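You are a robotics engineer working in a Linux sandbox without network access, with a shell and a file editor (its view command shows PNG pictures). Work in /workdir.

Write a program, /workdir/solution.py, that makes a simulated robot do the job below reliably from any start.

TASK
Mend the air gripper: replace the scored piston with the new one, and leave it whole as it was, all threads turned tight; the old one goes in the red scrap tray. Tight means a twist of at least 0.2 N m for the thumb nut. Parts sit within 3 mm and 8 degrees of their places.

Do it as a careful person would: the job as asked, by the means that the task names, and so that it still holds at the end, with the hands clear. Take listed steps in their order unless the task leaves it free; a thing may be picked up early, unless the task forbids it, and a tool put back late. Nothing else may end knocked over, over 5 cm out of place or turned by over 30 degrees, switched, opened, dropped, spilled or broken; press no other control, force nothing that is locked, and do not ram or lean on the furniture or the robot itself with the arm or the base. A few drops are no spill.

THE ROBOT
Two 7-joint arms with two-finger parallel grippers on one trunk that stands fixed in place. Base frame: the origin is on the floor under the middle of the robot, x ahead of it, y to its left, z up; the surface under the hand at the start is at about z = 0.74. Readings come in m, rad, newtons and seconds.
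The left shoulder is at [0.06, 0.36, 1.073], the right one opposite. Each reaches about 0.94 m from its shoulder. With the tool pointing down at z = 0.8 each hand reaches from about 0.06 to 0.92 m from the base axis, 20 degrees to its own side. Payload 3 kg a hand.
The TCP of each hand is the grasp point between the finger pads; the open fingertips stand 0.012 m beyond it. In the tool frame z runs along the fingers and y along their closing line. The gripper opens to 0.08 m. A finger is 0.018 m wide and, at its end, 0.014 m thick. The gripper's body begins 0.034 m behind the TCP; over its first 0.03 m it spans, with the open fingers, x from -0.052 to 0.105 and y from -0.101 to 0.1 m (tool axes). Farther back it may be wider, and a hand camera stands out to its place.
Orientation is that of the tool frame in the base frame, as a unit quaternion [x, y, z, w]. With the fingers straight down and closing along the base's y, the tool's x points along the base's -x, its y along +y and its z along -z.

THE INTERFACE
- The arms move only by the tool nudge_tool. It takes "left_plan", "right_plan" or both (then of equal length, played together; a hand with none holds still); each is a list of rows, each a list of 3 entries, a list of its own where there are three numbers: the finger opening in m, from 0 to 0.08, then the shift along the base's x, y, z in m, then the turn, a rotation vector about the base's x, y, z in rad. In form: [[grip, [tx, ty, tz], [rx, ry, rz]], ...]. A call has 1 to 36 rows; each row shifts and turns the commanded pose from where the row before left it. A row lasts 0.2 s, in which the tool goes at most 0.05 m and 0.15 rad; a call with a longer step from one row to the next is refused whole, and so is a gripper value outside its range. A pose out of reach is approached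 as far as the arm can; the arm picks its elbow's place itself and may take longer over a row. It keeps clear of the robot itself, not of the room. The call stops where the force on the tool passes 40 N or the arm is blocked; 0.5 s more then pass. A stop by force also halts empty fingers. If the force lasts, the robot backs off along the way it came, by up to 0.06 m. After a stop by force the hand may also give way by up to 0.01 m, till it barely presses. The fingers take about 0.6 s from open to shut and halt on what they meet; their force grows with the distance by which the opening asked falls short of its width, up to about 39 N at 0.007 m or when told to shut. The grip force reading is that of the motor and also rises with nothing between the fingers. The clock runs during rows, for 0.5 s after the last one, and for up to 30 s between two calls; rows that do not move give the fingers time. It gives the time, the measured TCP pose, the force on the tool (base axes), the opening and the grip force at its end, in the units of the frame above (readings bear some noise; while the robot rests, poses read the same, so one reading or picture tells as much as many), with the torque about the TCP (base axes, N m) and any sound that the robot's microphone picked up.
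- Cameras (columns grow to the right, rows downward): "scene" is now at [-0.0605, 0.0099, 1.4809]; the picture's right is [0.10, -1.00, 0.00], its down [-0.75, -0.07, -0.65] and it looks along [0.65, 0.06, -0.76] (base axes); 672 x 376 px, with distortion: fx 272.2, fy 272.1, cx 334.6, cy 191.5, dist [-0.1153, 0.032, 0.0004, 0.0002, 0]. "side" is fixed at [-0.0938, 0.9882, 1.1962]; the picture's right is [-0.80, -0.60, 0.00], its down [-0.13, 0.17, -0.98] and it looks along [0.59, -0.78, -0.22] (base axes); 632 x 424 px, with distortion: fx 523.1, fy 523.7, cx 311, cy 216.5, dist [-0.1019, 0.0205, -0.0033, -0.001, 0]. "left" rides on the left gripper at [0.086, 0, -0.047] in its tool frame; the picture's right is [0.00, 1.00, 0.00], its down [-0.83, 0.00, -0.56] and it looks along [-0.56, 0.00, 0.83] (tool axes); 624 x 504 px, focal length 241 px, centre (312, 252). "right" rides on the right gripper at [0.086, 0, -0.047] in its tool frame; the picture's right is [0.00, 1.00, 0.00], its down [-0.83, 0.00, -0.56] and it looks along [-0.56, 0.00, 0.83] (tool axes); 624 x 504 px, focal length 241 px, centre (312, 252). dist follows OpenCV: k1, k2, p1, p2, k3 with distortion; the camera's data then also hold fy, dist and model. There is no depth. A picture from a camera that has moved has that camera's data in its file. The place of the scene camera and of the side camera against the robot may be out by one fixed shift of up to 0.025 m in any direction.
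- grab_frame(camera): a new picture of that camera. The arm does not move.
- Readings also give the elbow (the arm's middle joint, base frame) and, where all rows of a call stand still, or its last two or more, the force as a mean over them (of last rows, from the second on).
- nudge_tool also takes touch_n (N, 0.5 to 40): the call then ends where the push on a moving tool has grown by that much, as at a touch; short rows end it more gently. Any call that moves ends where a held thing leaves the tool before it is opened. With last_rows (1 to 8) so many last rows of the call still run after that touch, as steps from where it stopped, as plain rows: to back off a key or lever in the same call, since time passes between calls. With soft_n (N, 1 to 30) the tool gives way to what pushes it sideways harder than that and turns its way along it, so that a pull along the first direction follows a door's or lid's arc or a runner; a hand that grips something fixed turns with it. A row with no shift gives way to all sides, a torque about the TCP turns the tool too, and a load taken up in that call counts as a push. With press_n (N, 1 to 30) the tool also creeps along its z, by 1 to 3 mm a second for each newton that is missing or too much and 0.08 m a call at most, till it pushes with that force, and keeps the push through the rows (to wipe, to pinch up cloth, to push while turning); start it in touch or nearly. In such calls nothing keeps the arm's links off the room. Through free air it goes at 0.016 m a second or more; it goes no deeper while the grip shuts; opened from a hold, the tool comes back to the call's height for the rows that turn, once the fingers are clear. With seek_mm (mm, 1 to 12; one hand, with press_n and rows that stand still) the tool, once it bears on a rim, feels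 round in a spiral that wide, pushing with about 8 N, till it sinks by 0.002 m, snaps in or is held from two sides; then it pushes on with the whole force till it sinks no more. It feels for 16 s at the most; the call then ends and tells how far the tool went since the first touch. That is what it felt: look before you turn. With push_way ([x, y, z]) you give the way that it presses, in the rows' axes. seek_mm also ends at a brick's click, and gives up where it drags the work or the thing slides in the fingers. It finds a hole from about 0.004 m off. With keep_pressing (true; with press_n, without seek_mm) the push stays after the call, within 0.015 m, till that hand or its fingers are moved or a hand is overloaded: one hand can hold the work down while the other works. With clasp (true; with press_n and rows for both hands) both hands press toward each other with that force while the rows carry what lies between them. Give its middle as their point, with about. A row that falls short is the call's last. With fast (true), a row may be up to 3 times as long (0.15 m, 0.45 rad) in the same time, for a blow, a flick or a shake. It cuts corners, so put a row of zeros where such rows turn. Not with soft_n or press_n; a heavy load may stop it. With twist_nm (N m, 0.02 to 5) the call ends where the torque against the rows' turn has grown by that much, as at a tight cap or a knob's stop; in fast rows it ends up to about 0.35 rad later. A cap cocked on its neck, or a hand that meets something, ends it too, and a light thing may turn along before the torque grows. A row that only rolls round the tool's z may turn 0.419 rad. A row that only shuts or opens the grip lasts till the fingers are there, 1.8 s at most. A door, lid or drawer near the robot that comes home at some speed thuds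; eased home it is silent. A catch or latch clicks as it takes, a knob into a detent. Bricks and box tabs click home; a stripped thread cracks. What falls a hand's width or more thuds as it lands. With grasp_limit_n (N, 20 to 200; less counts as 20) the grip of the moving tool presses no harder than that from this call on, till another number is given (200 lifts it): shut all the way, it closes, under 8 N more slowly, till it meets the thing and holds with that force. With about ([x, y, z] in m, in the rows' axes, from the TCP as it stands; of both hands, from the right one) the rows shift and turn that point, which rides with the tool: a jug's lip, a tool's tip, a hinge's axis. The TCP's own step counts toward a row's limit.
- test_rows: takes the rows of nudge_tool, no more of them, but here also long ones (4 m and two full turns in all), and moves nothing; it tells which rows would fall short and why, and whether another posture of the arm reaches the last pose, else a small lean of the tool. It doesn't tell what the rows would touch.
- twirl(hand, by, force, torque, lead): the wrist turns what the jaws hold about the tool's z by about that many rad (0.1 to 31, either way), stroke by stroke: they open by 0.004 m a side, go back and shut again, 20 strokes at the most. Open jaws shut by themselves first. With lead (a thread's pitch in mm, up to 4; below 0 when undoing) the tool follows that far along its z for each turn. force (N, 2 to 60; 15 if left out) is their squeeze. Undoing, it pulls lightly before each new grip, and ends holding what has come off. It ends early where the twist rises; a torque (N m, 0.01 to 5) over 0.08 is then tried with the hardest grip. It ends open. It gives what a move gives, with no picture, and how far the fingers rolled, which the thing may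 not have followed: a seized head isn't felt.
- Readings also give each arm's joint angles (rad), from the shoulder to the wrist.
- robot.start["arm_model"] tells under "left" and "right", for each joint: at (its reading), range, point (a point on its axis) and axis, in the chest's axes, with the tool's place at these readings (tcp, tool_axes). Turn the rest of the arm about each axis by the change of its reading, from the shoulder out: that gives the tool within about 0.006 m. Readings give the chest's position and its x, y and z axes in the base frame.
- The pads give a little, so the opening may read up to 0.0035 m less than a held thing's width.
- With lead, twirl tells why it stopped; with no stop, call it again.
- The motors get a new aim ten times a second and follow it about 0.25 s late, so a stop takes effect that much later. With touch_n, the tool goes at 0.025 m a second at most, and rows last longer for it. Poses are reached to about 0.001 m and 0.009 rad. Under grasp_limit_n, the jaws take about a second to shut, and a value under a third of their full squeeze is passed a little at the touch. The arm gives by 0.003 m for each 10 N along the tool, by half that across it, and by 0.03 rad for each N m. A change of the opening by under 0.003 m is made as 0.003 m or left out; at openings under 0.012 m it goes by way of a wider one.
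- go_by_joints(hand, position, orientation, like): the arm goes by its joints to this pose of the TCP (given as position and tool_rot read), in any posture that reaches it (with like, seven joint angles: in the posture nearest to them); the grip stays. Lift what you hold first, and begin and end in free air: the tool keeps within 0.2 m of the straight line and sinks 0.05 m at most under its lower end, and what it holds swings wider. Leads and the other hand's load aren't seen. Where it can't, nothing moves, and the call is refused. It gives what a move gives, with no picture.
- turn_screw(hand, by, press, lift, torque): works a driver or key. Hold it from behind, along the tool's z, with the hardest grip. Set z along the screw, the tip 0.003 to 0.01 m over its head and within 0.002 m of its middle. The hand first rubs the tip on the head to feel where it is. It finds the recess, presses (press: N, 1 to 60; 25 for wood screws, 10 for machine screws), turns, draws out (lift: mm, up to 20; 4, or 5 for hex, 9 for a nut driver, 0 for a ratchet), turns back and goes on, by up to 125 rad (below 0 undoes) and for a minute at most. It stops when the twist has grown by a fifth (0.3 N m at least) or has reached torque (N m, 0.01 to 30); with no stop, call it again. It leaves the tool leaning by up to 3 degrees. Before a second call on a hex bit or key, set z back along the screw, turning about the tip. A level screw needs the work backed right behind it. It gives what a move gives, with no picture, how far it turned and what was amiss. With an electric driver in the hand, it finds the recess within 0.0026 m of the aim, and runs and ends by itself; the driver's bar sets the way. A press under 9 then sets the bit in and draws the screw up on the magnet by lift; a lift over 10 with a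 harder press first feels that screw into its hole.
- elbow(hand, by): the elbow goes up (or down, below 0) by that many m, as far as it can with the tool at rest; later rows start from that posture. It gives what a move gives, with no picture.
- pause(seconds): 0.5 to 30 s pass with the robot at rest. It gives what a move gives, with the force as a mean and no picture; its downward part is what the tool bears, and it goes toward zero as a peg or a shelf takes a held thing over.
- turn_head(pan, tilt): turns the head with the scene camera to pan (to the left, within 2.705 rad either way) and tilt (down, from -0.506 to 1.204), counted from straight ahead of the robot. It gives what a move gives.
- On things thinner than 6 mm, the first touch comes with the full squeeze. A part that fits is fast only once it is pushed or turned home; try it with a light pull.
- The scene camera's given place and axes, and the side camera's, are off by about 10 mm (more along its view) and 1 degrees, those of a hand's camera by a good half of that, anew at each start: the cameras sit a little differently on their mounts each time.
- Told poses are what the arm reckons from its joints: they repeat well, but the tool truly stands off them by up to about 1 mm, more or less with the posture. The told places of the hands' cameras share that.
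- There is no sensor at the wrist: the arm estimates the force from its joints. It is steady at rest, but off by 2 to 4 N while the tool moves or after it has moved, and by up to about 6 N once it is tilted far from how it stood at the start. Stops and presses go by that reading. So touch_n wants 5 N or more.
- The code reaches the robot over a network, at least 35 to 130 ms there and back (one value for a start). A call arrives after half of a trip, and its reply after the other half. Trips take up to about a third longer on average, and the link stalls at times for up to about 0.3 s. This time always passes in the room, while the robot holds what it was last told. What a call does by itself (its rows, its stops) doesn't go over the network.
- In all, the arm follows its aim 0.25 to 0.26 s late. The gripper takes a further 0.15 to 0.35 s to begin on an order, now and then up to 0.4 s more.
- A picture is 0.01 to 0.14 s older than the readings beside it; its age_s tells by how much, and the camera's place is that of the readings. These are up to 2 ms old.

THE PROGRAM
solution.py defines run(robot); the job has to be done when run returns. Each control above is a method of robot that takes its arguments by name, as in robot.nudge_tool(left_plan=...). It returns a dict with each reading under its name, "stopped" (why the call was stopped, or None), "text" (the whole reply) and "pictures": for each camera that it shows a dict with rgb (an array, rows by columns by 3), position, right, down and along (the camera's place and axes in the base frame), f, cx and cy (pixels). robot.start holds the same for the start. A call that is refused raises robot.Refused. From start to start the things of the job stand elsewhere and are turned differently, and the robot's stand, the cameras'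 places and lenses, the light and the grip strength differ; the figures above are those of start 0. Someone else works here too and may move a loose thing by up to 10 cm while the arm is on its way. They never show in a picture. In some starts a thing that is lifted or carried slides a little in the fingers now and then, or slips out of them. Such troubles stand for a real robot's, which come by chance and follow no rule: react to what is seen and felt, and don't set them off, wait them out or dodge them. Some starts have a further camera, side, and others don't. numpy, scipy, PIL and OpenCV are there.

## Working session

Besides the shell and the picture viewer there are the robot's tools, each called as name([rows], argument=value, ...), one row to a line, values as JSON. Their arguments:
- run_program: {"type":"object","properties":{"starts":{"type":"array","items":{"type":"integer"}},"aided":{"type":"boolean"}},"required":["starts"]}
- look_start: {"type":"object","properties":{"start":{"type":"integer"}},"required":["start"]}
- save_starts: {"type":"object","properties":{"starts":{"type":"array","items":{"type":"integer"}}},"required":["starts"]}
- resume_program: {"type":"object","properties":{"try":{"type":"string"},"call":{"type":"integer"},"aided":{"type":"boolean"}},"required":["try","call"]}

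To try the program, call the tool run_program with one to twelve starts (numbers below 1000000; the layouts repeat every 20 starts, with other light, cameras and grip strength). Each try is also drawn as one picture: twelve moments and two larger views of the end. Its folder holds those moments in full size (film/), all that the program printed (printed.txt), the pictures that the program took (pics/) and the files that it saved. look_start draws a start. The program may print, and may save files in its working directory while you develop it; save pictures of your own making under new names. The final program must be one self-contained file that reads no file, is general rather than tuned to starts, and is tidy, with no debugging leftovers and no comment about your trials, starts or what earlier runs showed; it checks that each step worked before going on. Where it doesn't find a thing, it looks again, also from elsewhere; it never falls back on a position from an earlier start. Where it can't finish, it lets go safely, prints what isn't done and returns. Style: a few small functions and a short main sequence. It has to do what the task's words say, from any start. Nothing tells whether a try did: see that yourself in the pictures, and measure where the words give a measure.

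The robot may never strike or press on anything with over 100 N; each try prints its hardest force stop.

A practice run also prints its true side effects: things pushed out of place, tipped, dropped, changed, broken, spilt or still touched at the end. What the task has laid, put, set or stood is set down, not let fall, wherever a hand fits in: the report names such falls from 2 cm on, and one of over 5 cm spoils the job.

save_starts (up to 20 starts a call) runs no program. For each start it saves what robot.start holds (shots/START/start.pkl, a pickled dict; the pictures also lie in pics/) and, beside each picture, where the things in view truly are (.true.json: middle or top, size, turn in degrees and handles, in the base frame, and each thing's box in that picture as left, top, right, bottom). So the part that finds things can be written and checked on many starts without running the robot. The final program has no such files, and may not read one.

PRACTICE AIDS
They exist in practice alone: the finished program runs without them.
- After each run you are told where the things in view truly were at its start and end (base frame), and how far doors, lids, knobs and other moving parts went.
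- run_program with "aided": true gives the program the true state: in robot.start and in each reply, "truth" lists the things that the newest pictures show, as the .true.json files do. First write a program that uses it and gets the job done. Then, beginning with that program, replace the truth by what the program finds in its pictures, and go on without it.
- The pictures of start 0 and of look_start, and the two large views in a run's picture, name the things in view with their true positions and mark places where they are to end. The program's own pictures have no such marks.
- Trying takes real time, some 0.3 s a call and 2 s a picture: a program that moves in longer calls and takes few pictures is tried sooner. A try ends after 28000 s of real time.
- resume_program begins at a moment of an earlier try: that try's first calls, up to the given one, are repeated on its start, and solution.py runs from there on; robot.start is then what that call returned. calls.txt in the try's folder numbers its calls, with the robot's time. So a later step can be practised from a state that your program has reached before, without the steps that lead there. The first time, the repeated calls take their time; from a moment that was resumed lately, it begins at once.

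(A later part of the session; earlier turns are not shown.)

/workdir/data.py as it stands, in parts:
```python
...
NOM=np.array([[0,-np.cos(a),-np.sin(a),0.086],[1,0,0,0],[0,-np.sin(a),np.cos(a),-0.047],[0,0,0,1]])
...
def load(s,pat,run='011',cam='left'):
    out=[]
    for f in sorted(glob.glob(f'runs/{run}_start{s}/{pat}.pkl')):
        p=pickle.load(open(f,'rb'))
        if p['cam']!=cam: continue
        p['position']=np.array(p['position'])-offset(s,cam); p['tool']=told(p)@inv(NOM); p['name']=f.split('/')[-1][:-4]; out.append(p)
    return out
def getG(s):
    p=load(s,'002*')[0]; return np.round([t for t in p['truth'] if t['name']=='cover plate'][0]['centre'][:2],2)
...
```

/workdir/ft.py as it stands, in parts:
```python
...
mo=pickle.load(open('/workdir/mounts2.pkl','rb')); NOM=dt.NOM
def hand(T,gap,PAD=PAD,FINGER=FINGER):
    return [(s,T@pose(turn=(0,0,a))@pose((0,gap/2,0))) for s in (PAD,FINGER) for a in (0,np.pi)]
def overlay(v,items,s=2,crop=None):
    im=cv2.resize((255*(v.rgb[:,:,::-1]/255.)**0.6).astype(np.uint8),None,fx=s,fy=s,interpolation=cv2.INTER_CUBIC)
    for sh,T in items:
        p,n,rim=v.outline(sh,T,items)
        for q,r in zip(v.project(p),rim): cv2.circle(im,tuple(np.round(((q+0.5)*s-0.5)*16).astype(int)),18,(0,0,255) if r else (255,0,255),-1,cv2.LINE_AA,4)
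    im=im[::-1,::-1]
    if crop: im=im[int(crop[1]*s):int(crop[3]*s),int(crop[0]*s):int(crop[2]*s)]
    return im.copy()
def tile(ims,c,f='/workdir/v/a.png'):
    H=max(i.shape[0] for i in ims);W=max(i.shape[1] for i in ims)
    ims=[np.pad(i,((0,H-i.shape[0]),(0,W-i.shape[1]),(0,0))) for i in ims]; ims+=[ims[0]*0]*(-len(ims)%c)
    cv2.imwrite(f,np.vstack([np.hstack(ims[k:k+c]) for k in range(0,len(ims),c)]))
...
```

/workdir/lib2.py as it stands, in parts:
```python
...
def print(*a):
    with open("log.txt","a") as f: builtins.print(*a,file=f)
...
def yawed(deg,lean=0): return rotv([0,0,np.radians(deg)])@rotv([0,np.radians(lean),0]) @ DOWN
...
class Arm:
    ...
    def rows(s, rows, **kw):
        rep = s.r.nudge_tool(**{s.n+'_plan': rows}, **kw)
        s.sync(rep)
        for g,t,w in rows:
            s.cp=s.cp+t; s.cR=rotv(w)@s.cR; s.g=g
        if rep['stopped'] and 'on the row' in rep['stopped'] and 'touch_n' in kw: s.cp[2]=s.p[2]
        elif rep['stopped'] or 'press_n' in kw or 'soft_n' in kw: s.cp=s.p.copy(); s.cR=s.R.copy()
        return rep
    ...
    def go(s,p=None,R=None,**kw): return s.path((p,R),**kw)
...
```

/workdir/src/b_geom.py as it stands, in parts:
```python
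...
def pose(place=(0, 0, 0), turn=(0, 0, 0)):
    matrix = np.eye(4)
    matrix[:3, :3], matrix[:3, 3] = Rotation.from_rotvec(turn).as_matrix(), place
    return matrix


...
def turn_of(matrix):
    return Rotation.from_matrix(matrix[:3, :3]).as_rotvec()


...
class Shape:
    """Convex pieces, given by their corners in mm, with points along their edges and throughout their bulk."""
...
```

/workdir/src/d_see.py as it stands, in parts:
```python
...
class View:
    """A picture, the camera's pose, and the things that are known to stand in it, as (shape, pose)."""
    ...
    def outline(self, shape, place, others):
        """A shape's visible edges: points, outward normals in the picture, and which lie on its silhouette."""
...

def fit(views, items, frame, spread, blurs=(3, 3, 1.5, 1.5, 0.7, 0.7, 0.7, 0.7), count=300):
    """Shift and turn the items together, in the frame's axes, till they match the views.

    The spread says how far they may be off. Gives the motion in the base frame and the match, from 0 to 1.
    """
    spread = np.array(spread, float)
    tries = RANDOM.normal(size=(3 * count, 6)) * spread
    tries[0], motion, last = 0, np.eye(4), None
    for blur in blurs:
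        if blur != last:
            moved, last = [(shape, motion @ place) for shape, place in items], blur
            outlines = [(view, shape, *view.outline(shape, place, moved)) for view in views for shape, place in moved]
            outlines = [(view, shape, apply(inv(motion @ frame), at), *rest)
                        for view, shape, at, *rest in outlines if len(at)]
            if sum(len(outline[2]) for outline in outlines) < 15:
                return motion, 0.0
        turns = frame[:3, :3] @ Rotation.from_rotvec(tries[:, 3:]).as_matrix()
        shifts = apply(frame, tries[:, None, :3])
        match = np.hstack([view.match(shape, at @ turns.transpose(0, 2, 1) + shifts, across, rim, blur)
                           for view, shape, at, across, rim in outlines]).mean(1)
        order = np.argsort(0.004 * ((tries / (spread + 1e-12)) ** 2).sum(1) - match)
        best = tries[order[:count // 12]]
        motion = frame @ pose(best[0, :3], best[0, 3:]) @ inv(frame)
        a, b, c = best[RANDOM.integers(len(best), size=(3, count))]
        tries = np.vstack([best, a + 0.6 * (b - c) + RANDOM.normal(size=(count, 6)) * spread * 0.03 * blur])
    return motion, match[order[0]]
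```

```bash
cd /workdir; grep -l test_rows runs/*/solution.py | head; for d in runs/00[2-9]_start19; do grep -h -i "fall\|reach" $d/printed.txt $d/log.txt 2>/dev/null | cut -c1-420 | head -6; done; grep -h "test_rows" -B3 -A6 $(grep -l test_rows runs/*/solution.py | head -1) | head -40; grep -h "more\]\|rest\]" runs/011_start19/log.txt runs/011_start6/log.txt runs/011_start15/log.txt | cut -c1-170 | head -40
```

```text
[rest] t=389.9 p=[570.2 -20.9 858.1] e=[0.0 0.0 0.0] rv=[0.1 0.0 -59.9] F=[-0.5 -2.7 -0.4] M=[0.16 -0.05 -0.17] gap=24.4 gf=46.3 
[rest] t=453.1 p=[570.9 120.3 850.7] e=[0.0 0.0 0.0] rv=[-0.3 0.8 -147.6] F=[-0.1 -1.0 -0.8] M=[0.04 0.09 0.29] gap=24.8 gf=45.8 
[more] t=454.5 p=[570.9 120.3 850.7] e=[0.0 0.0 0.0] rv=[-0.9 0.6 -148.4] F=[0.7 -1.0 -0.5] M=[-0.11 0.24 0.72] gap=24.8 gf=46.4 
[more] t=455.7 p=[570.9 120.3 850.7] e=[0.0 0.0 0.0] rv=[-1.1 0.5 -149.3] F=[0.4 -0.8 0.2] M=[-0.27 0.37 1.29] gap=24.8 gf=46.2 
[more] t=457.0 p=[570.9 120.3 850.7] e=[0.0 0.0 0.0] rv=[-1.4 0.5 -149.9] F=[1.4 -1.2 -0.1] M=[-0.23 0.63 1.92] gap=24.8 gf=46.3 
[more] t=458.2 p=[571.0 120.3 850.7] e=[0.1 0.0 0.0] rv=[-1.7 0.5 -150.6] F=[1.5 -1.3 0.3] M=[-0.24 0.62 2.44] gap=24.8 gf=45.9 
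[more] t=459.4 p=[571.1 120.4 850.8] e=[0.2 0.1 0.1] rv=[-2.0 0.5 -151.5] F=[3.0 0.3 0.0] M=[-0.30 0.84 2.73] gap=24.8 gf=46.2 
[more] t=460.7 p=[571.4 120.5 851.3] e=[0.5 0.2 0.6] rv=[-2.5 0.6 -153.0] F=[5.5 -0.9 0.5] M=[-0.18 1.26 2.86] gap=24.8 gf=46.2 
[more] t=461.9 p=[573.1 120.8 851.4] e=[2.2 0.5 0.7] rv=[-1.9 -1.1 -157.8] F=[6.1 0.6 -0.6] M=[-0.80 0.61 1.44] gap=24.4 gf=46.3 
[more] t=463.2 p=[573.2 120.8 851.4] e=[2.3 0.5 0.7] rv=[-2.4 -1.3 -158.9] F=[6.8 2.8 1.0] M=[-1.07 0.84 1.66] gap=24.4 gf=46.0 
[more] t=464.4 p=[573.3 120.6 851.6] e=[2.4 0.3 0.9] rv=[-0.2 -0.3 -163.0] F=[8.8 4.3 0.6] M=[-0.78 0.16 0.40] gap=24.4 gf=45.9 
[more] t=465.9 p=[573.4 120.5 851.6] e=[2.5 0.2 0.9] rv=[-0.0 -0.7 -164.4] F=[7.9 0.9 -0.1] M=[-0.57 0.15 0.58] gap=24.4 gf=46.0 
[more] t=467.1 p=[573.4 120.4 851.6] e=[2.5 0.1 0.9] rv=[-0.0 -0.7 -166.4] F=[8.5 1.0 -0.3] M=[-0.44 0.25 0.48] gap=24.4 gf=46.6 
[more] t=468.3 p=[573.4 120.3 852.0] e=[2.5 0.0 1.3] rv=[-0.0 -0.8 -168.2] F=[10.3 1.8 -1.5] M=[-0.64 0.32 0.40] gap=24.4 gf=46.0 
[more] t=469.6 p=[573.4 120.2 852.0] e=[2.5 -0.1 1.3] rv=[-0.2 -0.7 -169.9] F=[10.0 0.6 -0.4] M=[-0.66 0.30 0.38] gap=24.4 gf=45.9 
[more] t=470.9 p=[573.5 120.1 852.0] e=[2.6 -0.2 1.3] rv=[-0.0 -0.7 -171.7] F=[11.5 1.2 0.0] M=[-0.67 0.48 0.37] gap=24.4 gf=46.0 
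[rest] t=373.1 p=[620.8 -119.2 851.5] e=[0.0 0.0 0.0] rv=[0.1 0.3 -124.7] F=[0.9 3.5 2.2] M=[-0.36 -0.37 0.02] gap=25.1 gf=38.0 
[rest] t=439.5 p=[620.6 19.9 851.6] e=[0.0 0.0 0.0] rv=[-0.5 -0.6 -148.4] F=[-1.1 -0.3 0.6] M=[-0.12 -0.16 0.02] gap=24.4 gf=38.1 
[rest] t=368.6 p=[570.4 -21.6 858.9] e=[0.0 0.0 0.0] rv=[0.0 -0.1 -69.6] F=[5.3 -4.1 0.6] M=[0.03 0.20 0.03] gap=24.6 gf=43.7 
[rest] t=441.4 p=[569.8 120.3 858.2] e=[0.0 0.0 0.0] rv=[0.2 0.1 -60.0] F=[-0.3 0.8 0.4] M=[-0.03 0.02 0.16] gap=24.8 gf=43.6 
[more] t=442.6 p=[569.9 120.3 858.2] e=[0.1 0.0 0.0] rv=[0.1 0.2 -61.5] F=[0.0 -0.5 -0.4] M=[0.02 0.04 0.16] gap=24.7 gf=43.8 
[more] t=443.8 p=[569.9 120.3 858.2] e=[0.1 0.0 0.0] rv=[0.1 0.1 -63.5] F=[0.0 -0.9 -0.4] M=[0.03 0.06 0.07] gap=24.4 gf=43.8 
[more] t=444.9 p=[569.9 120.3 858.2] e=[0.1 0.0 0.0] rv=[0.1 0.1 -65.0] F=[-0.3 -0.9 0.2] M=[0.07 0.04 0.07] gap=24.4 gf=44.4 
[more] t=446.1 p=[569.8 120.3 858.0] e=[0.0 0.0 -0.2] rv=[0.1 0.1 -66.5] F=[-0.1 -1.3 -0.1] M=[0.15 0.03 0.13] gap=24.4 gf=43.6 
[more] t=447.2 p=[569.8 120.3 858.0] e=[0.0 0.0 -0.2] rv=[0.1 0.1 -68.4] F=[-0.8 0.0 1.5] M=[0.12 0.08 0.13] gap=24.4 gf=43.4 
[more] t=448.4 p=[569.8 120.3 858.0] e=[0.0 0.0 -0.2] rv=[0.1 0.1 -70.0] F=[0.0 -0.5 1.5] M=[-0.04 0.09 0.21] gap=24.4 gf=44.3 
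[more] t=449.5 p=[569.8 120.4 858.0] e=[0.0 0.1 -0.2] rv=[0.1 0.1 -71.6] F=[-0.1 -0.2 1.5] M=[0.03 0.05 0.23] gap=24.4 gf=44.3 
[more] t=450.7 p=[569.8 120.4 858.0] e=[0.0 0.1 -0.2] rv=[0.1 0.2 -73.4] F=[-0.9 0.2 2.5] M=[0.12 0.01 0.17] gap=24.4 gf=43.9 
[more] t=451.8 p=[569.9 120.4 858.0] e=[0.1 0.1 -0.2] rv=[0.2 0.2 -74.9] F=[-1.8 -0.5 2.4] M=[0.17 -0.01 0.27] gap=24.4 gf=44.4 
[more] t=452.9 p=[569.9 120.4 858.0] e=[0.1 0.1 -0.2] rv=[0.1 0.2 -76.8] F=[0.3 -2.4 0.9] M=[0.00 -0.09 0.27] gap=24.4 gf=43.9 
[more] t=454.1 p=[569.9 120.5 858.0] e=[0.1 0.2 -0.2] rv=[0.2 0.2 -78.2] F=[0.9 -2.0 1.2] M=[-0.02 0.04 0.44] gap=24.4 gf=43.6 
[more] t=455.2 p=[569.9 120.5 858.0] e=[0.1 0.2 -0.2] rv=[0.2 0.2 -80.0] F=[-0.8 -1.1 1.6] M=[0.05 -0.10 0.42] gap=24.4 gf=43.7 
[more] t=456.4 p=[569.9 120.5 858.0] e=[0.1 0.2 -0.2] rv=[0.2 0.2 -81.8] F=[0.7 -1.7 0.8] M=[0.13 0.15 0.41] gap=24.4 gf=44.1 
[more] t=457.5 p=[570.0 120.5 857.9] e=[0.2 0.2 -0.3] rv=[0.3 0.3 -83.4] F=[-1.7 2.4 3.1] M=[0.15 -0.03 0.48] gap=24.4 gf=44.1 
```

```bash
cd /workdir; cat lib2.py > solution.py; cat >> solution.py <<'E'
def run(robot):
    L=Arm(robot,'left'); Rr=Arm(robot,'right')
    Rr.go([0.4,-0.5,1.1])
    L.go([0.45,0.2,0.95],yawed(-90))
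    def test(A,p,yaw,lean):
        y0=-90; rows=[]; R0=A.cR; n=6
        for k in range(1,n+1):
            R=yawed(y0+(yaw-y0)*k/n,lean*k/n)
            rows.append([0.04,list((np.array([p[0],p[1],A.cp[2]])-A.cp)/n),list(Rot.from_matrix(R@R0.T).as_rotvec())]); R0=R
        rows.append([0.04,[0,0,p[2]-A.cp[2]],Z])
        return robot.test_rows(**{A.n+'_plan':rows})
    r=test(L,[0.45,0.3,0.755],-90,50); print({k:v for k,v in r.items()})
    r=test(L,[0.45,0.3,0.755],100,50); print({k:v for k,v in r.items()})
    r=test(L,[0.7,-0.3,0.755],-90,0); print({k:v for k,v in r.items()})
    t0=time.time(); R={}
    for A,ps in ((L,([0.35,0.1],[0.45,0.3],[0.55,0.1],[0.45,-0.1])),(Rr,([0.45,-0.2],[0.6,0.0]))):
        if A is Rr: L.go([0.4,0.5,1.1]); Rr.go([0.45,-0.2,0.95],yawed(-90))
        for p in ps:
            for lean in (-40,0,50):
                for yaw in range(-270,91,45):
                    R[A.n,tuple(p),lean,yaw]=test(A,[*p,0.76],yaw,lean)['text']
    pickle.dump(R,open('reach.pkl','wb')); print(time.time()-t0)
E
```

```text
(no output)
```

run_program(starts=[19], aided=true)

```text
start 19: the program ran to its end; ended at 36 s after 169 calls; force stops 0; side effects: none; picture: runs/012_start19/film.png
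truly, at the start (base frame, m): new piston middle [0.633, 0.198, 0.77], turned 156.0 degrees; guide plate middle [0.57, 0.05, 0.813], turned -90.0 degrees; brass wedge middle [0.57, 0.05, 0.82], turned -90.0 degrees; gripper jaw middle [0.57, 0.019, 0.847], turned -90.0 degrees; gripper jaw middle [0.57, 0.08, 0.847], turned 90.0 degrees; cover plate middle [0.57, 0.05, 0.834], turned -90.0 degrees; thumb nut middle [0.57, 0.12, 0.848], turned -90.0 degrees; thumb nut middle [0.57, -0.02, 0.848], turned -90.0 degrees; scrap top [0.56, -0.29, 0.744], turned -90.0 degrees; leaflet middle [0.868, -0.028, 0.873], turned -89.0 degrees; red scrap tray middle [0.56, -0.29, 0.757], turned -90.0 degrees
truly, at the end (base frame, m): new piston middle [0.633, 0.198, 0.77], turned 156.0 degrees; guide plate middle [0.57, 0.05, 0.813], turned -90.0 degrees; brass wedge middle [0.57, 0.05, 0.82], turned -90.0 degrees; gripper jaw middle [0.57, 0.019, 0.847], turned -90.0 degrees; gripper jaw middle [0.57, 0.08, 0.847], turned 90.0 degrees; cover plate middle [0.57, 0.05, 0.834], turned -90.0 degrees; thumb nut middle [0.57, 0.12, 0.848], turned -90.0 degrees; thumb nut middle [0.57, -0.02, 0.848], turned -90.0 degrees; scrap top [0.56, -0.29, 0.744], turned -90.0 degrees; red scrap tray middle [0.56, -0.29, 0.757], turned -90.0 degrees
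```

```bash
cd /workdir; cut -c1-900 runs/012_start19/log.txt; python3 - <<'E'
import pickle,collections,re
R=pickle.load(open('runs/012_start19/reach.pkl','rb'))
c=collections.Counter(re.sub(r'[-\d.]+','#',v)[:200] for v in R.values())
for k,v in c.most_common(8): print(v,k)
E
```

```text
[go] t=3.5 p=[401.0 -498.8 1099.6] e=[1.0 1.2 -0.4] rv=[0.0 0.0 -0.1] F=[-0.5 0.0 0.6] M=[-0.03 0.08 0.07] gap=80.0 gf=0.1 
[go] t=6.3 p=[450.2 200.5 950.2] e=[0.2 0.5 0.2] rv=[-0.1 0.3 -90.1] F=[1.0 0.2 1.5] M=[0.07 0.23 0.01] gap=80.0 gf=0.1 
{'stopped': None, 'text': 'every row is in reach', 'every row is in reach': '', 'truth': [{'name': 'new piston', 'centre': [0.633, 0.198, 0.77], 'size': [0.04, 0.04, 0.06], 'yaw': 156.0, 'tilt': 0, 'foot_top_z': [0.74, 0.8]}, {'name': 'guide plate', 'centre': [0.57, 0.05, 0.813], 'size': [0.17, 0.054, 0.034], 'yaw': -90.0, 'tilt': 0, 'foot_top_z': [0.796, 0.83]}, {'name': 'brass wedge', 'centre': [0.57, 0.05, 0.82], 'size': [0.036, 0.024, 0.017], 'yaw': -90.0, 'tilt': 0, 'foot_top_z': [0.811, 0.828]}, {'name': 'gripper jaw', 'centre': [0.57, 0.019, 0.847], 'size': [0.039, 0.024, 0.078], 'yaw': -90.0, 'tilt': 0, 'foot_top_z': [0.808, 0.886]}, {'name': 'gripper jaw', 'centre': [0.57, 0.08, 0.847], 'size': [0.039, 0.024, 0.078], 'yaw': 90.0, 'tilt': 0, 'foot_top_z': [0.808, 0.886]}, {'name': 'cover plate', 'centre': [0.57, 0.05, 0.834], 'size': [0.17, 0.054, 0.008], 'yaw': -90.0, 'tilt': 0,
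{'stopped': None, 'text': 'every row is in reach', 'every row is in reach': '', 'truth': [{'name': 'new piston', 'centre': [0.633, 0.198, 0.77], 'size': [0.04, 0.04, 0.06], 'yaw': 156.0, 'tilt': 0, 'foot_top_z': [0.74, 0.8]}, {'name': 'guide plate', 'centre': [0.57, 0.05, 0.813], 'size': [0.17, 0.054, 0.034], 'yaw': -90.0, 'tilt': 0, 'foot_top_z': [0.796, 0.83]}, {'name': 'brass wedge', 'centre': [0.57, 0.05, 0.82], 'size': [0.036, 0.024, 0.017], 'yaw': -90.0, 'tilt': 0, 'foot_top_z': [0.811, 0.828]}, {'name': 'gripper jaw', 'centre': [0.57, 0.019, 0.847], 'size': [0.039, 0.024, 0.078], 'yaw': -90.0, 'tilt': 0, 'foot_top_z': [0.808, 0.886]}, {'name': 'gripper jaw', 'centre': [0.57, 0.08, 0.847], 'size': [0.039, 0.024, 0.078], 'yaw': 90.0, 'tilt': 0, 'foot_top_z': [0.808, 0.886]}, {'name': 'cover plate', 'centre': [0.57, 0.05, 0.834], 'size': [0.17, 0.054, 0.008], 'yaw': -90.0, 'tilt': 0,
{'stopped': None, 'text': 'left hand would fall short: row 5, 6, 7 (row 5: the arm is stretched; short by 0.031 m and 0.0 rad; no clear posture reaches the last pose from here)', 'left hand would fall short': 'row 5, 6, 7 (row 5: the arm is stretched; short by 0.031 m and 0.0 rad; no clear posture reaches the last pose from here)', 'truth': [{'name': 'new piston', 'centre': [0.633, 0.198, 0.77], 'size': [0.04, 0.04, 0.06], 'yaw': 156.0, 'tilt': 0, 'foot_top_z': [0.74, 0.8]}, {'name': 'guide plate', 'centre': [0.57, 0.05, 0.813], 'size': [0.17, 0.054, 0.034], 'yaw': -90.0, 'tilt': 0, 'foot_top_z': [0.796, 0.83]}, {'name': 'brass wedge', 'centre': [0.57, 0.05, 0.82], 'size': [0.036, 0.024, 0.017], 'yaw': -90.0, 'tilt': 0, 'foot_top_z': [0.811, 0.828]}, {'name': 'gripper jaw', 'centre': [0.57, 0.019, 0.847], 'size': [0.039, 0.024, 0.078], 'yaw': -90.0, 'tilt': 0, 'foot_top_z': [0.808, 0.886
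[go] t=24.4 p=[399.2 500.6 1101.2] e=[-0.8 0.6 1.2] rv=[-0.1 -0.3 -90.0] F=[0.6 -0.4 -0.8] M=[0.10 0.09 -0.06] gap=80.0 gf=0.0 
[go] t=28.0 p=[448.9 -199.0 950.5] e=[-1.1 1.0 0.5] rv=[0.4 0.1 -90.0] F=[-0.9 0.5 -1.0] M=[-0.02 -0.08 0.13] gap=80.0 gf=0.0 
85.18242383003235
137 every row is in reach
5 right hand would fall short: row #, #, #, #, # (row #: joint #, # at its end (# is at the shoulder); short by # m and # rad; another posture of the arm reaches the last pose)
4 right hand would fall short: row #, #, #, #, # (row #: joint # at its end (# is at the shoulder); short by # m and # rad; another posture of the arm reaches the last pose)
3 right hand would fall short: row #, #, # (row #: joint #, # at its end (# is at the shoulder); short by # m and # rad; another posture of the arm reaches the last pose)
2 left hand would fall short: row # (row #: joint # at its end (# is at the shoulder); short by # m and # rad; no clear posture reaches the last pose from here; it does with the tool turned by [#, #, #]
2 left hand would fall short: row #, # (row #: joint #, # at its end (# is at the shoulder); short by # m and # rad; another posture of the arm reaches the last pose)
2 right hand would fall short: row #, #, #, #, #, # (row #: joint #, # at its end (# is at the shoulder); short by # m and # rad; another posture of the arm reaches the last pose)
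2 right hand would fall short: row #, # (row #: joint # at its end (# is at the shoulder); short by # m and # rad; another posture of the arm reaches the last pose)
```

```bash
cd /workdir; python3 - <<'E'
import pickle,collections,re
R=pickle.load(open('runs/012_start19/reach.pkl','rb'))
print(' '*28,' '.join(f'{y:5d}' for y in range(-270,91,45)))
for k in dict.fromkeys(k[:3] for k in R):
    print(f'{str(k):28s}',' '.join('   ok' if 'every' in R[(*k,y)] else '    -' for y in range(-270,91,45)))
import numpy as np
s=pickle.load(open('shots/0/start.pkl','rb'))
print([ (j['range']) for j in s['arm_model']['left']['joints']] if 'joints' in s['arm_model']['left'] else s['arm_model']['left'])
E
```

```text
                              -270  -225  -180  -135   -90   -45     0    45    90
('left', (0.35, 0.1), -40)      ok    ok    ok    ok    ok    ok    ok    ok    ok
('left', (0.35, 0.1), 0)        ok    ok    ok    ok    ok    ok    ok    ok    ok
('left', (0.35, 0.1), 50)       ok     -    ok    ok    ok    ok    ok    ok    ok
('left', (0.45, 0.3), -40)      ok    ok    ok    ok    ok    ok    ok    ok    ok
('left', (0.45, 0.3), 0)        ok    ok    ok    ok    ok    ok    ok    ok    ok
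('left', (0.45, 0.3), 50)        -    ok     -    ok    ok    ok    ok    ok    ok
('left', (0.55, 0.1), -40)      ok    ok    ok    ok    ok    ok    ok    ok    ok
('left', (0.55, 0.1), 0)        ok    ok    ok    ok    ok    ok    ok    ok    ok
('left', (0.55, 0.1), 50)        -    ok    ok    ok    ok    ok    ok    ok    ok
('left', (0.45, -0.1), -40)     ok    ok    ok    ok    ok    ok    ok    ok    ok
('left', (0.45, -0.1), 0)       ok    ok    ok    ok    ok    ok    ok    ok    ok
('left', (0.45, -0.1), 50)      ok    ok    ok    ok    ok    ok    ok    ok    ok
('right', (0.45, -0.2), -40)     -     -     -    ok    ok    ok    ok    ok    ok
('right', (0.45, -0.2), 0)       -     -     -    ok    ok    ok    ok    ok    ok
('right', (0.45, -0.2), 50)      -     -    ok    ok    ok    ok    ok    ok    ok
('right', (0.6, 0.0), -40)       -     -     -     -    ok    ok    ok    ok    ok
('right', (0.6, 0.0), 0)         -     -     -     -    ok    ok    ok    ok    ok
('right', (0.6, 0.0), 50)        -     -     -    ok    ok    ok     -     -    ok
{'at': [-0.00942, -0.44017, -0.0548, 2.34049, -0.02513, 1.24041, -0.04957], 'range': [[-2.86234, 2.86234], [-1.72788, 1.72788], [-2.86234, 2.86234], [0.10472, 3.03687], [-2.86234, 2.86234], [-0.57596, 3.12414], [-3.64774, 2.07694]], 'point': [[0.06, 0.36, 0.0], [0.06, 0.36, 0.0], [-0.0746, 0.3587, 0.2859], [-0.0002, 0.364, 0.321], [0.3892, 0.3859, 0.2746], [0.3892, 0.3859, 0.2746], [0.4771, 0.3904, 0.1676]], 'axis': [[0.0, 0.0, -1.0], [-0.0094, 1.0, 0.0], [0.4261, 0.004, -0.9047], [-0.059, 0.998, -0.0234], [-0.9448, -0.0482, 0.3241], [-0.0509, 0.9987, 0.0004], [-0.0003, -0.0004, 1.0]], 'slides': [False, False, False, False, False, False, False], 'tcp': [0.4772, 0.3904, 0.0676], 'tool_axes': [[-1.0, -0.0014, -0.0003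], [-0.0014, 1.0, 0.0004], [0.0003, 0.0004, -1.0]]}
```

```bash
cd /workdir; grep -l "twirl" runs/*/solution.py; for f in $(grep -l "twirl" runs/*/solution.py | head -5); do d=$(dirname $f); echo == $d; cat $d/printed.txt $d/log.txt 2>/dev/null | grep -i "twirl\|rolled" | cut -c1-420 | head -4; done
```

```text
runs/003_start19/solution.py
runs/004_start19/solution.py
== runs/003_start19
[twirl] t=38.6 p=[0.5895 0.1217 0.8638] rv=[ 0.69 -1.03 -0.46] F=[ 5.4 -1.9 -1.5] M=[0.26 0.27 0.39] gap=0.0592 gf=0.2 stop=the force on the tool passed its limit at 46 N (the readings are from after the stop); the commanded pose is now the measured one q=[0.641, 0.407, -0.215, 2.117, 0.113, 0.62, 0.344]
stops so far: 1, the hardest at 46 N | stopped: the force on the tool passed its limit at 46 N (the readings are from after the stop); the commanded pose is now the measured one | fingers rolled: -3.491 | strokes: 2
[twirl] t=42.9 p=[0.5914 0.1208 0.8629] rv=[ 0.57 -0.92 -0.69] F=[ 2.   0.6 -0.7] M=[-0.07  0.13  0.1 ] gap=0.0 gf=1.8 stop=the jaws are shut, and hold nothing q=[0.635, 0.414, -0.209, 2.107, 0.117, 0.623, 0.337]
stops so far: 1, the hardest at 46 N | fingers rolled: 0.0 | strokes: 0 | stopped: the jaws are shut, and hold nothing
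== runs/004_start19
[twirl] t=57.1 p=[0.5701 0.1204 0.8607] rv=[ 0.48 -0.72 60.83] F=[ 1.3 -0.1  1.1] M=[0.04 0.11 0.06] gap=0.0392 gf=0.2 stop=None q=[0.878, 0.407, -0.431, 2.166, 0.265, 0.621, 1.323]
fingers rolled: -6.981 | strokes: 5
[twirl] t=106.9 p=[0.5699 0.1201 0.8613] rv=[ 0.34  0.11 -1.72] F=[1.3 0.2 1.1] M=[0.03 0.1  0.13] gap=0.0384 gf=0.0 stop=None q=[1.375, 0.621, -0.944, 2.126, 0.735, 0.771, -0.075]
fingers rolled: -6.981 | strokes: 4
```

```bash
cd /workdir; python3 - <<'E'
s=open('src/d_see.py').read()
s=s.replace('''def fit(views, items, frame, spread, blurs=(3, 3, 1.5, 1.5, 0.7, 0.7, 0.7, 0.7), count=300):
    """Shift and turn the items together, in the frame's axes, till they match the views.

    The spread says how far they may be off. Gives the motion in the base frame and the match, from 0 to 1.
    """
    spread = np.array(spread, float)
''','''def fit(views, items, others, frame, spread, blurs=(3, 3, 1.5, 1.5, 0.7, 0.7, 0.7, 0.7), count=300):
    """Shift and turn the items together, in the frame's axes, till they match the views; others may hide them.

    The spread, in mm and degrees, says how far they may be off. Gives the motion and the match, from 0 to 1.
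    """
    spread = np.repeat((MM, DEG), 3) * spread
''')
s=s.replace("outlines = [(view, shape, *view.outline(shape, place, moved)) for view in views for shape, place in moved]","outlines = [(view, item[0], *view.outline(*item, moved + others)) for view in views for item in moved]")
open('src/d_see.py','w').write(s)
E
cat >> ft.py <<'E'
SH={'thumb nut':(NUT,.021),'cover plate':(COVER,.008),'guide plate':(GUIDE,.034),'gripper jaw':(Shape('black tan',*JAW) if isinstance(JAW,tuple) else JAW,.078),'new piston':(Shape('steel',*PISTON),.06),'scored piston':(Shape('tan black',*PISTON),.06),'brass wedge':(WEDGE,.017),'red scrap tray':(TRAY,.035)}
def tthings(tr):
    out=[]
    for t in tr:
        if t['name'] in SH and t['tilt']<3:
            sh,h=SH[t['name']]; T=pose(t['centre'],(0,0,np.radians(t['yaw']+90)))@pose((0,0,-h/2))
            if 'jaw' in t['name']: T=T@pose(turn=(0,0,np.pi))
            out.append((t['name'],sh,T))
    return out
MOUNTS={}
def mount(s):
    if s not in MOUNTS:
        p=dt.load(s,'001*')[0]
        m,sc=fit([View(p,NOM.copy(),[])],hand(np.eye(4),p['gap'])+[(PALM,np.eye(4))],[],np.eye(4),(5,5,5,.3,.3,.3),blurs=(8,8,5,5,3,3,1.5,1.5,0.7,0.7,0.7,0.7))
        MOUNTS[s]=inv(m)@NOM
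    return MOUNTS[s]
def mkview(s,p): return View(p,p['tool']@mount(s),hand(p['tool'],p['gap'])+[(PALM,p['tool'])])
KEY={'nut':'thumb nut','cov':'cover plate','gui':'guide plate','jaw':'gripper jaw','new':'new piston','old':'scored piston'}
E
cat > t2.py <<'E'
from ft import *
import collections,sys
R=collections.defaultdict(list); bad=[]
for s in (0,2,6,8,13,14,15,17,19):
    G=dt.getG(s); body=(BODY,pose((*G,TABLE)))
    for p in dt.load(s,'*look_*')+dt.load(s,'*left_*')+dt.load(s,'*over_*'):
        kind,n=p['name'].split('_')[1:]
        T=tthings(p['truth']); c=[t for t in T if t[0]==KEY[n[:3]]]
        if not c: continue
        t=min(c,key=lambda t:np.linalg.norm(t[2][:3,3]-p['tool'][:3,3]))
        if np.linalg.norm(t[2][:2,3]-p['tool'][:2,3])>0.08: continue
        v=mkview(s,p); others=[body]+[o[1:] for o in T if o is not t]
        on=np.linalg.norm(t[2][:2,3]-G)<0.075
        if kind=='over':
            fr=p['tool']; d=pose(RANDOM.normal(size=3)*(1.5*MM,0,2*MM),(0,RANDOM.normal()*2*DEG,0)); P0=fr@d@inv(fr)@t[2]
            m,sc=fit([v],[(t[1],P0)],others,fr,(3,.5,4,.5,4,.5))
        else:
            P0=t[2]@pose(RANDOM.normal(size=3)*(2*MM,2*MM,0),(0,0,RANDOM.normal()*2*DEG))
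            m,sc=fit([v],[(t[1],P0)],others,P0,(4,4,.7,1,1,5))
        P=m@P0; e=np.r_[(P-t[2])[:3,3]*1000,np.degrees(turn_of(P@inv(t[2])))]
        if n[:3] in('nut','new','old'): e[5]=0
        R[n[:3],'hand' if kind=='over' else 'rest','body' if on else 'table'].append(np.r_[e,sc])
        if np.abs(e[:3]).max()>2.5 or sc<0.35: bad.append((s,p['name'],e.round(1),round(sc,2)))
for k in sorted(R):
    a=np.array(R[k]); print(k,len(a),'mean',a[:,:6].mean(0).round(1),'sd',a[:,:6].std(0).round(1),'match',np.percentile(a[:,6],(0,20,50,100)).round(2))
for b in bad: print(*b)
E
time timeout 560 python3 t2.py
```

```text
('cov', 'hand', 'body') 6 mean [-0.1 -0.8  0.5 -0.3 -0.1 -0. ] sd [0.7 0.3 0.9 0.3 0.2 0.4] match [0.83 0.85 0.9  0.94]
('cov', 'hand', 'table') 8 mean [-0.  -0.3  0.5 -0.1 -0.  -0.1] sd [0.5 0.5 0.3 0.3 0.1 0.3] match [0.85 0.86 0.9  0.91]
('cov', 'rest', 'body') 15 mean [-0.2 -0.1  1.  -0.1  0.1  0. ] sd [0.6 0.7 0.6 0.4 0.3 0.3] match [0.99 1.03 1.06 1.08]
('cov', 'rest', 'table') 15 mean [-0.2 -0.1  0.8 -0.1  0.1 -0. ] sd [0.7 0.7 0.4 0.4 0.2 0.3] match [0.92 0.95 0.99 1.03]
('gui', 'hand', 'body') 6 mean [-0.1 -0.1 -0.8  0.  -0.1  0.1] sd [0.3 0.4 0.4 0.5 0.3 0.1] match [0.53 0.57 0.61 0.68]
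('gui', 'hand', 'table') 9 mean [ 0.1 -0.6 -0.9  0.1 -0.1 -0.1] sd [0.4 1.3 0.4 0.4 0.3 0.2] match [0.53 0.55 0.61 0.68]
('gui', 'rest', 'body') 15 mean [ 0.  -1.1 -0.8 -1.  -0.3  0. ] sd [0.4 0.9 0.5 0.4 0.4 0.2] match [0.71 0.73 0.77 0.82]
('gui', 'rest', 'table') 15 mean [ 0.3 -1.3 -1.1 -0.4 -0.2  0.1] sd [0.6 1.4 0.3 0.3 0.3 0.2] match [0.68 0.72 0.75 0.78]
('jaw', 'hand', 'body') 12 mean [-0.1 -1.9  1.  -0.7  0.  -0. ] sd [0.5 2.4 2.4 3.3 0.2 0.1] match [0.66 0.68 0.73 0.82]
('jaw', 'hand', 'table') 18 mean [ 0.  -2.3  0.5 -1.  -0.  -0. ] sd [0.3 1.9 0.5 2.4 0.2 0.1] match [0.73 0.77 0.83 1.  ]
('jaw', 'rest', 'body') 30 mean [-0.4 -0.5  0.1 -0.3  0.3 -0.3] sd [0.6 1.8 0.4 0.6 0.5 1. ] match [0.74 0.79 0.82 0.94]
('jaw', 'rest', 'table') 30 mean [ 0.  -1.6 -0.7 -0.1 -0.  -0.2] sd [0.6 1.1 0.3 1.2 0.2 1.1] match [0.75 0.83 0.89 1.  ]
('new', 'hand', 'body') 6 mean [-0.  -1.1  2.2 -0.4  0.3  0. ] sd [0.5 2.1 3.2 5.1 0.2 0. ] match [0.53 0.55 0.57 0.61]
('new', 'rest', 'body') 6 mean [-0.   0.6  0.3 -0.5  0.1  0. ] sd [0.5 0.4 0.1 0.4 0.4 0. ] match [0.51 0.55 0.61 0.67]
('new', 'rest', 'table') 8 mean [ 0.2 -0.3  0.4 -0.9 -0.1  0. ] sd [0.7 1.  0.3 0.5 0.5 0. ] match [0.63 0.7  0.71 0.75]
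('nut', 'hand', 'body') 11 mean [-0.   0.1  0.1 -0.   0.1  0. ] sd [0.8 0.5 0.5 0.3 0.6 0. ] match [0.72 0.75 0.76 0.83]
('nut', 'hand', 'table') 18 mean [ 0.   0.3  0.6 -0.3  0.   0. ] sd [0.5 0.8 0.6 0.6 0.1 0. ] match [0.76 0.78 0.8  0.83]
('nut', 'rest', 'table') 30 mean [ 0.  -0.1  0.8 -0.3 -0.3  0. ] sd [0.5 0.9 0.3 0.2 0.2 0. ] match [0.83 0.9  0.92 0.96]
('old', 'rest', 'body') 6 mean [ 0.1  0.7  0.7 -0.6 -0.1  0. ] sd [0.6 0.5 0.2 0.1 0.3 0. ] match [0.66 0.67 0.71 0.76]
0 020_look_jaw- [-0.8  2.9  0.7  0.6  0.4 -0.6] 0.88
0 026_over_guide [ 0.2 -4.1 -0.9 -0.   0.5 -0.2] 0.61
2 022_over_jaw- [-0.2 -4.3  1.3 -4.2  0.3 -0.1] 0.82
6 022_over_jaw- [-0.2 -4.8  0.7 -3.8  0.2  0.1] 0.82
6 042_over_jaw- [ 0.5 -3.2  5.2 -3.2 -0.2 -0. ] 0.73
6 046_over_jaw+ [-0.   1.2  2.9  4.  -0.   0.1] 0.82
8 022_over_jaw- [-0.7 -4.5  0.7 -3.9  0.1  0.2] 0.81
8 040_over_new [-0.5 -5.1  0.1 -6.3  0.5  0. ] 0.59
8 048_over_jaw- [-0.6 -3.1 -2.4 -3.5  0.3 -0.1] 0.69
13 023_left_jaw- [-0.1 -2.6 -0.7 -1.5  0.2 -2. ] 0.8
13 022_over_jaw- [-0.  -4.1  0.8 -3.3  0.  -0.2] 0.76
13 042_over_jaw- [ 0.  -3.4 -1.2 -3.6  0.  -0. ] 0.66
13 046_over_jaw+ [ 0.8  0.7  3.4  1.7 -0.1 -0.1] 0.73
14 023_left_jaw- [ 0.3 -2.7 -0.6 -1.4 -0.  -0.7] 0.86
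14 027_left_guide [ 0.4 -3.5 -1.6  0.6 -0.3  0. ] 0.72
14 022_over_jaw- [-0.1 -3.4  0.3 -2.1  0.  -0. ] 0.77
15 022_over_jaw- [-0.2 -3.7  0.7 -3.3  0.2 -0.1] 0.77
15 034_over_new [ 0.3 -2.9 -0.7  1.2  0.2  0. ] 0.56
15 042_over_jaw- [-0.6 -3.6 -1.4 -3.5  0.2  0.1] 0.67
15 046_over_jaw+ [-0.2  2.2  4.5  4.4  0.2  0.3] 0.76
17 016_look_jaw+ [ 0.  -4.6  0.3 -0.9 -0.2  0.3] 0.81
17 036_look_guide [ 0.9 -3.1 -1.2 -0.7 -0.3 -0.1] 0.7
17 044_look_jaw+ [ 0.4 -3.5 -0.7  0.6 -0.2 -0.2] 0.98
17 019_left_jaw+ [ 0.2 -2.9 -0.9  0.4 -0.2  0. ] 0.97
17 023_left_jaw- [ 0.8 -3.5 -0.5 -1.7 -0.7  1.2] 0.83
17 027_left_guide [ 0.1 -3.8 -0.9 -0.8 -0.3 -0.1] 0.72
17 043_left_jaw- [-0.1 -2.8  0.3 -1.8  0.1  0.5] 0.91
17 022_over_jaw- [ 0.2 -5.3  1.1 -4.6 -0.2  0. ] 0.77
17 042_over_jaw- [ 0.1 -7.   1.5 -6.9 -0.3 -0.2] 0.72
19 040_look_jaw- [-1.1 -3.3 -0.7 -1.8 -0.1 -1.4] 0.75
19 023_left_jaw- [-0.5 -3.5 -0.8 -2.1 -0.1  0.7] 0.78
19 027_left_guide [ 0.1 -2.6 -1.6 -0.4 -0.3  0.1] 0.68
19 047_left_jaw+ [-0.4 -2.9 -0.4 -0.6  0.4 -2.3] 0.75
19 022_over_jaw- [ 0.4 -4.5 -0.5 -2.8 -0.3  0. ] 0.75
19 034_over_new [-0.5  0.6  9.1  9.8  0.5  0. ] 0.55
real	0m48.705s
user	0m47.659s
sys	0m1.753s
```

```bash
cd /workdir; cat > t3.py <<'E'
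from ft import *
import sys
ims=[]
for s,pat,crop in [(15,'022*',(212,20,412,300)),(15,'018*',(212,20,412,300)),(15,'023*',(212,100,412,380)),(15,'019*',(212,100,412,380)),(15,'034*',(212,20,412,300)),(15,'027*',(200,120,424,440)),(15,'020*',(212,130,412,410)),(15,'002*',(190,130,440,350))]:
    p=dt.load(s,pat)[0]; G=dt.getG(s); v=View(p,p['tool']@NOM@mo[s],hand(p['tool'],p['gap'])+[(PALM,p['tool'])])
    ims.append(overlay(v,[(BODY,pose((*G,TABLE)))]+[t[1:] for t in tthings(p['truth'])],2.4,crop))
tile(ims,4)
E
timeout 100 python3 t3.py
```

```text
(no output)
```

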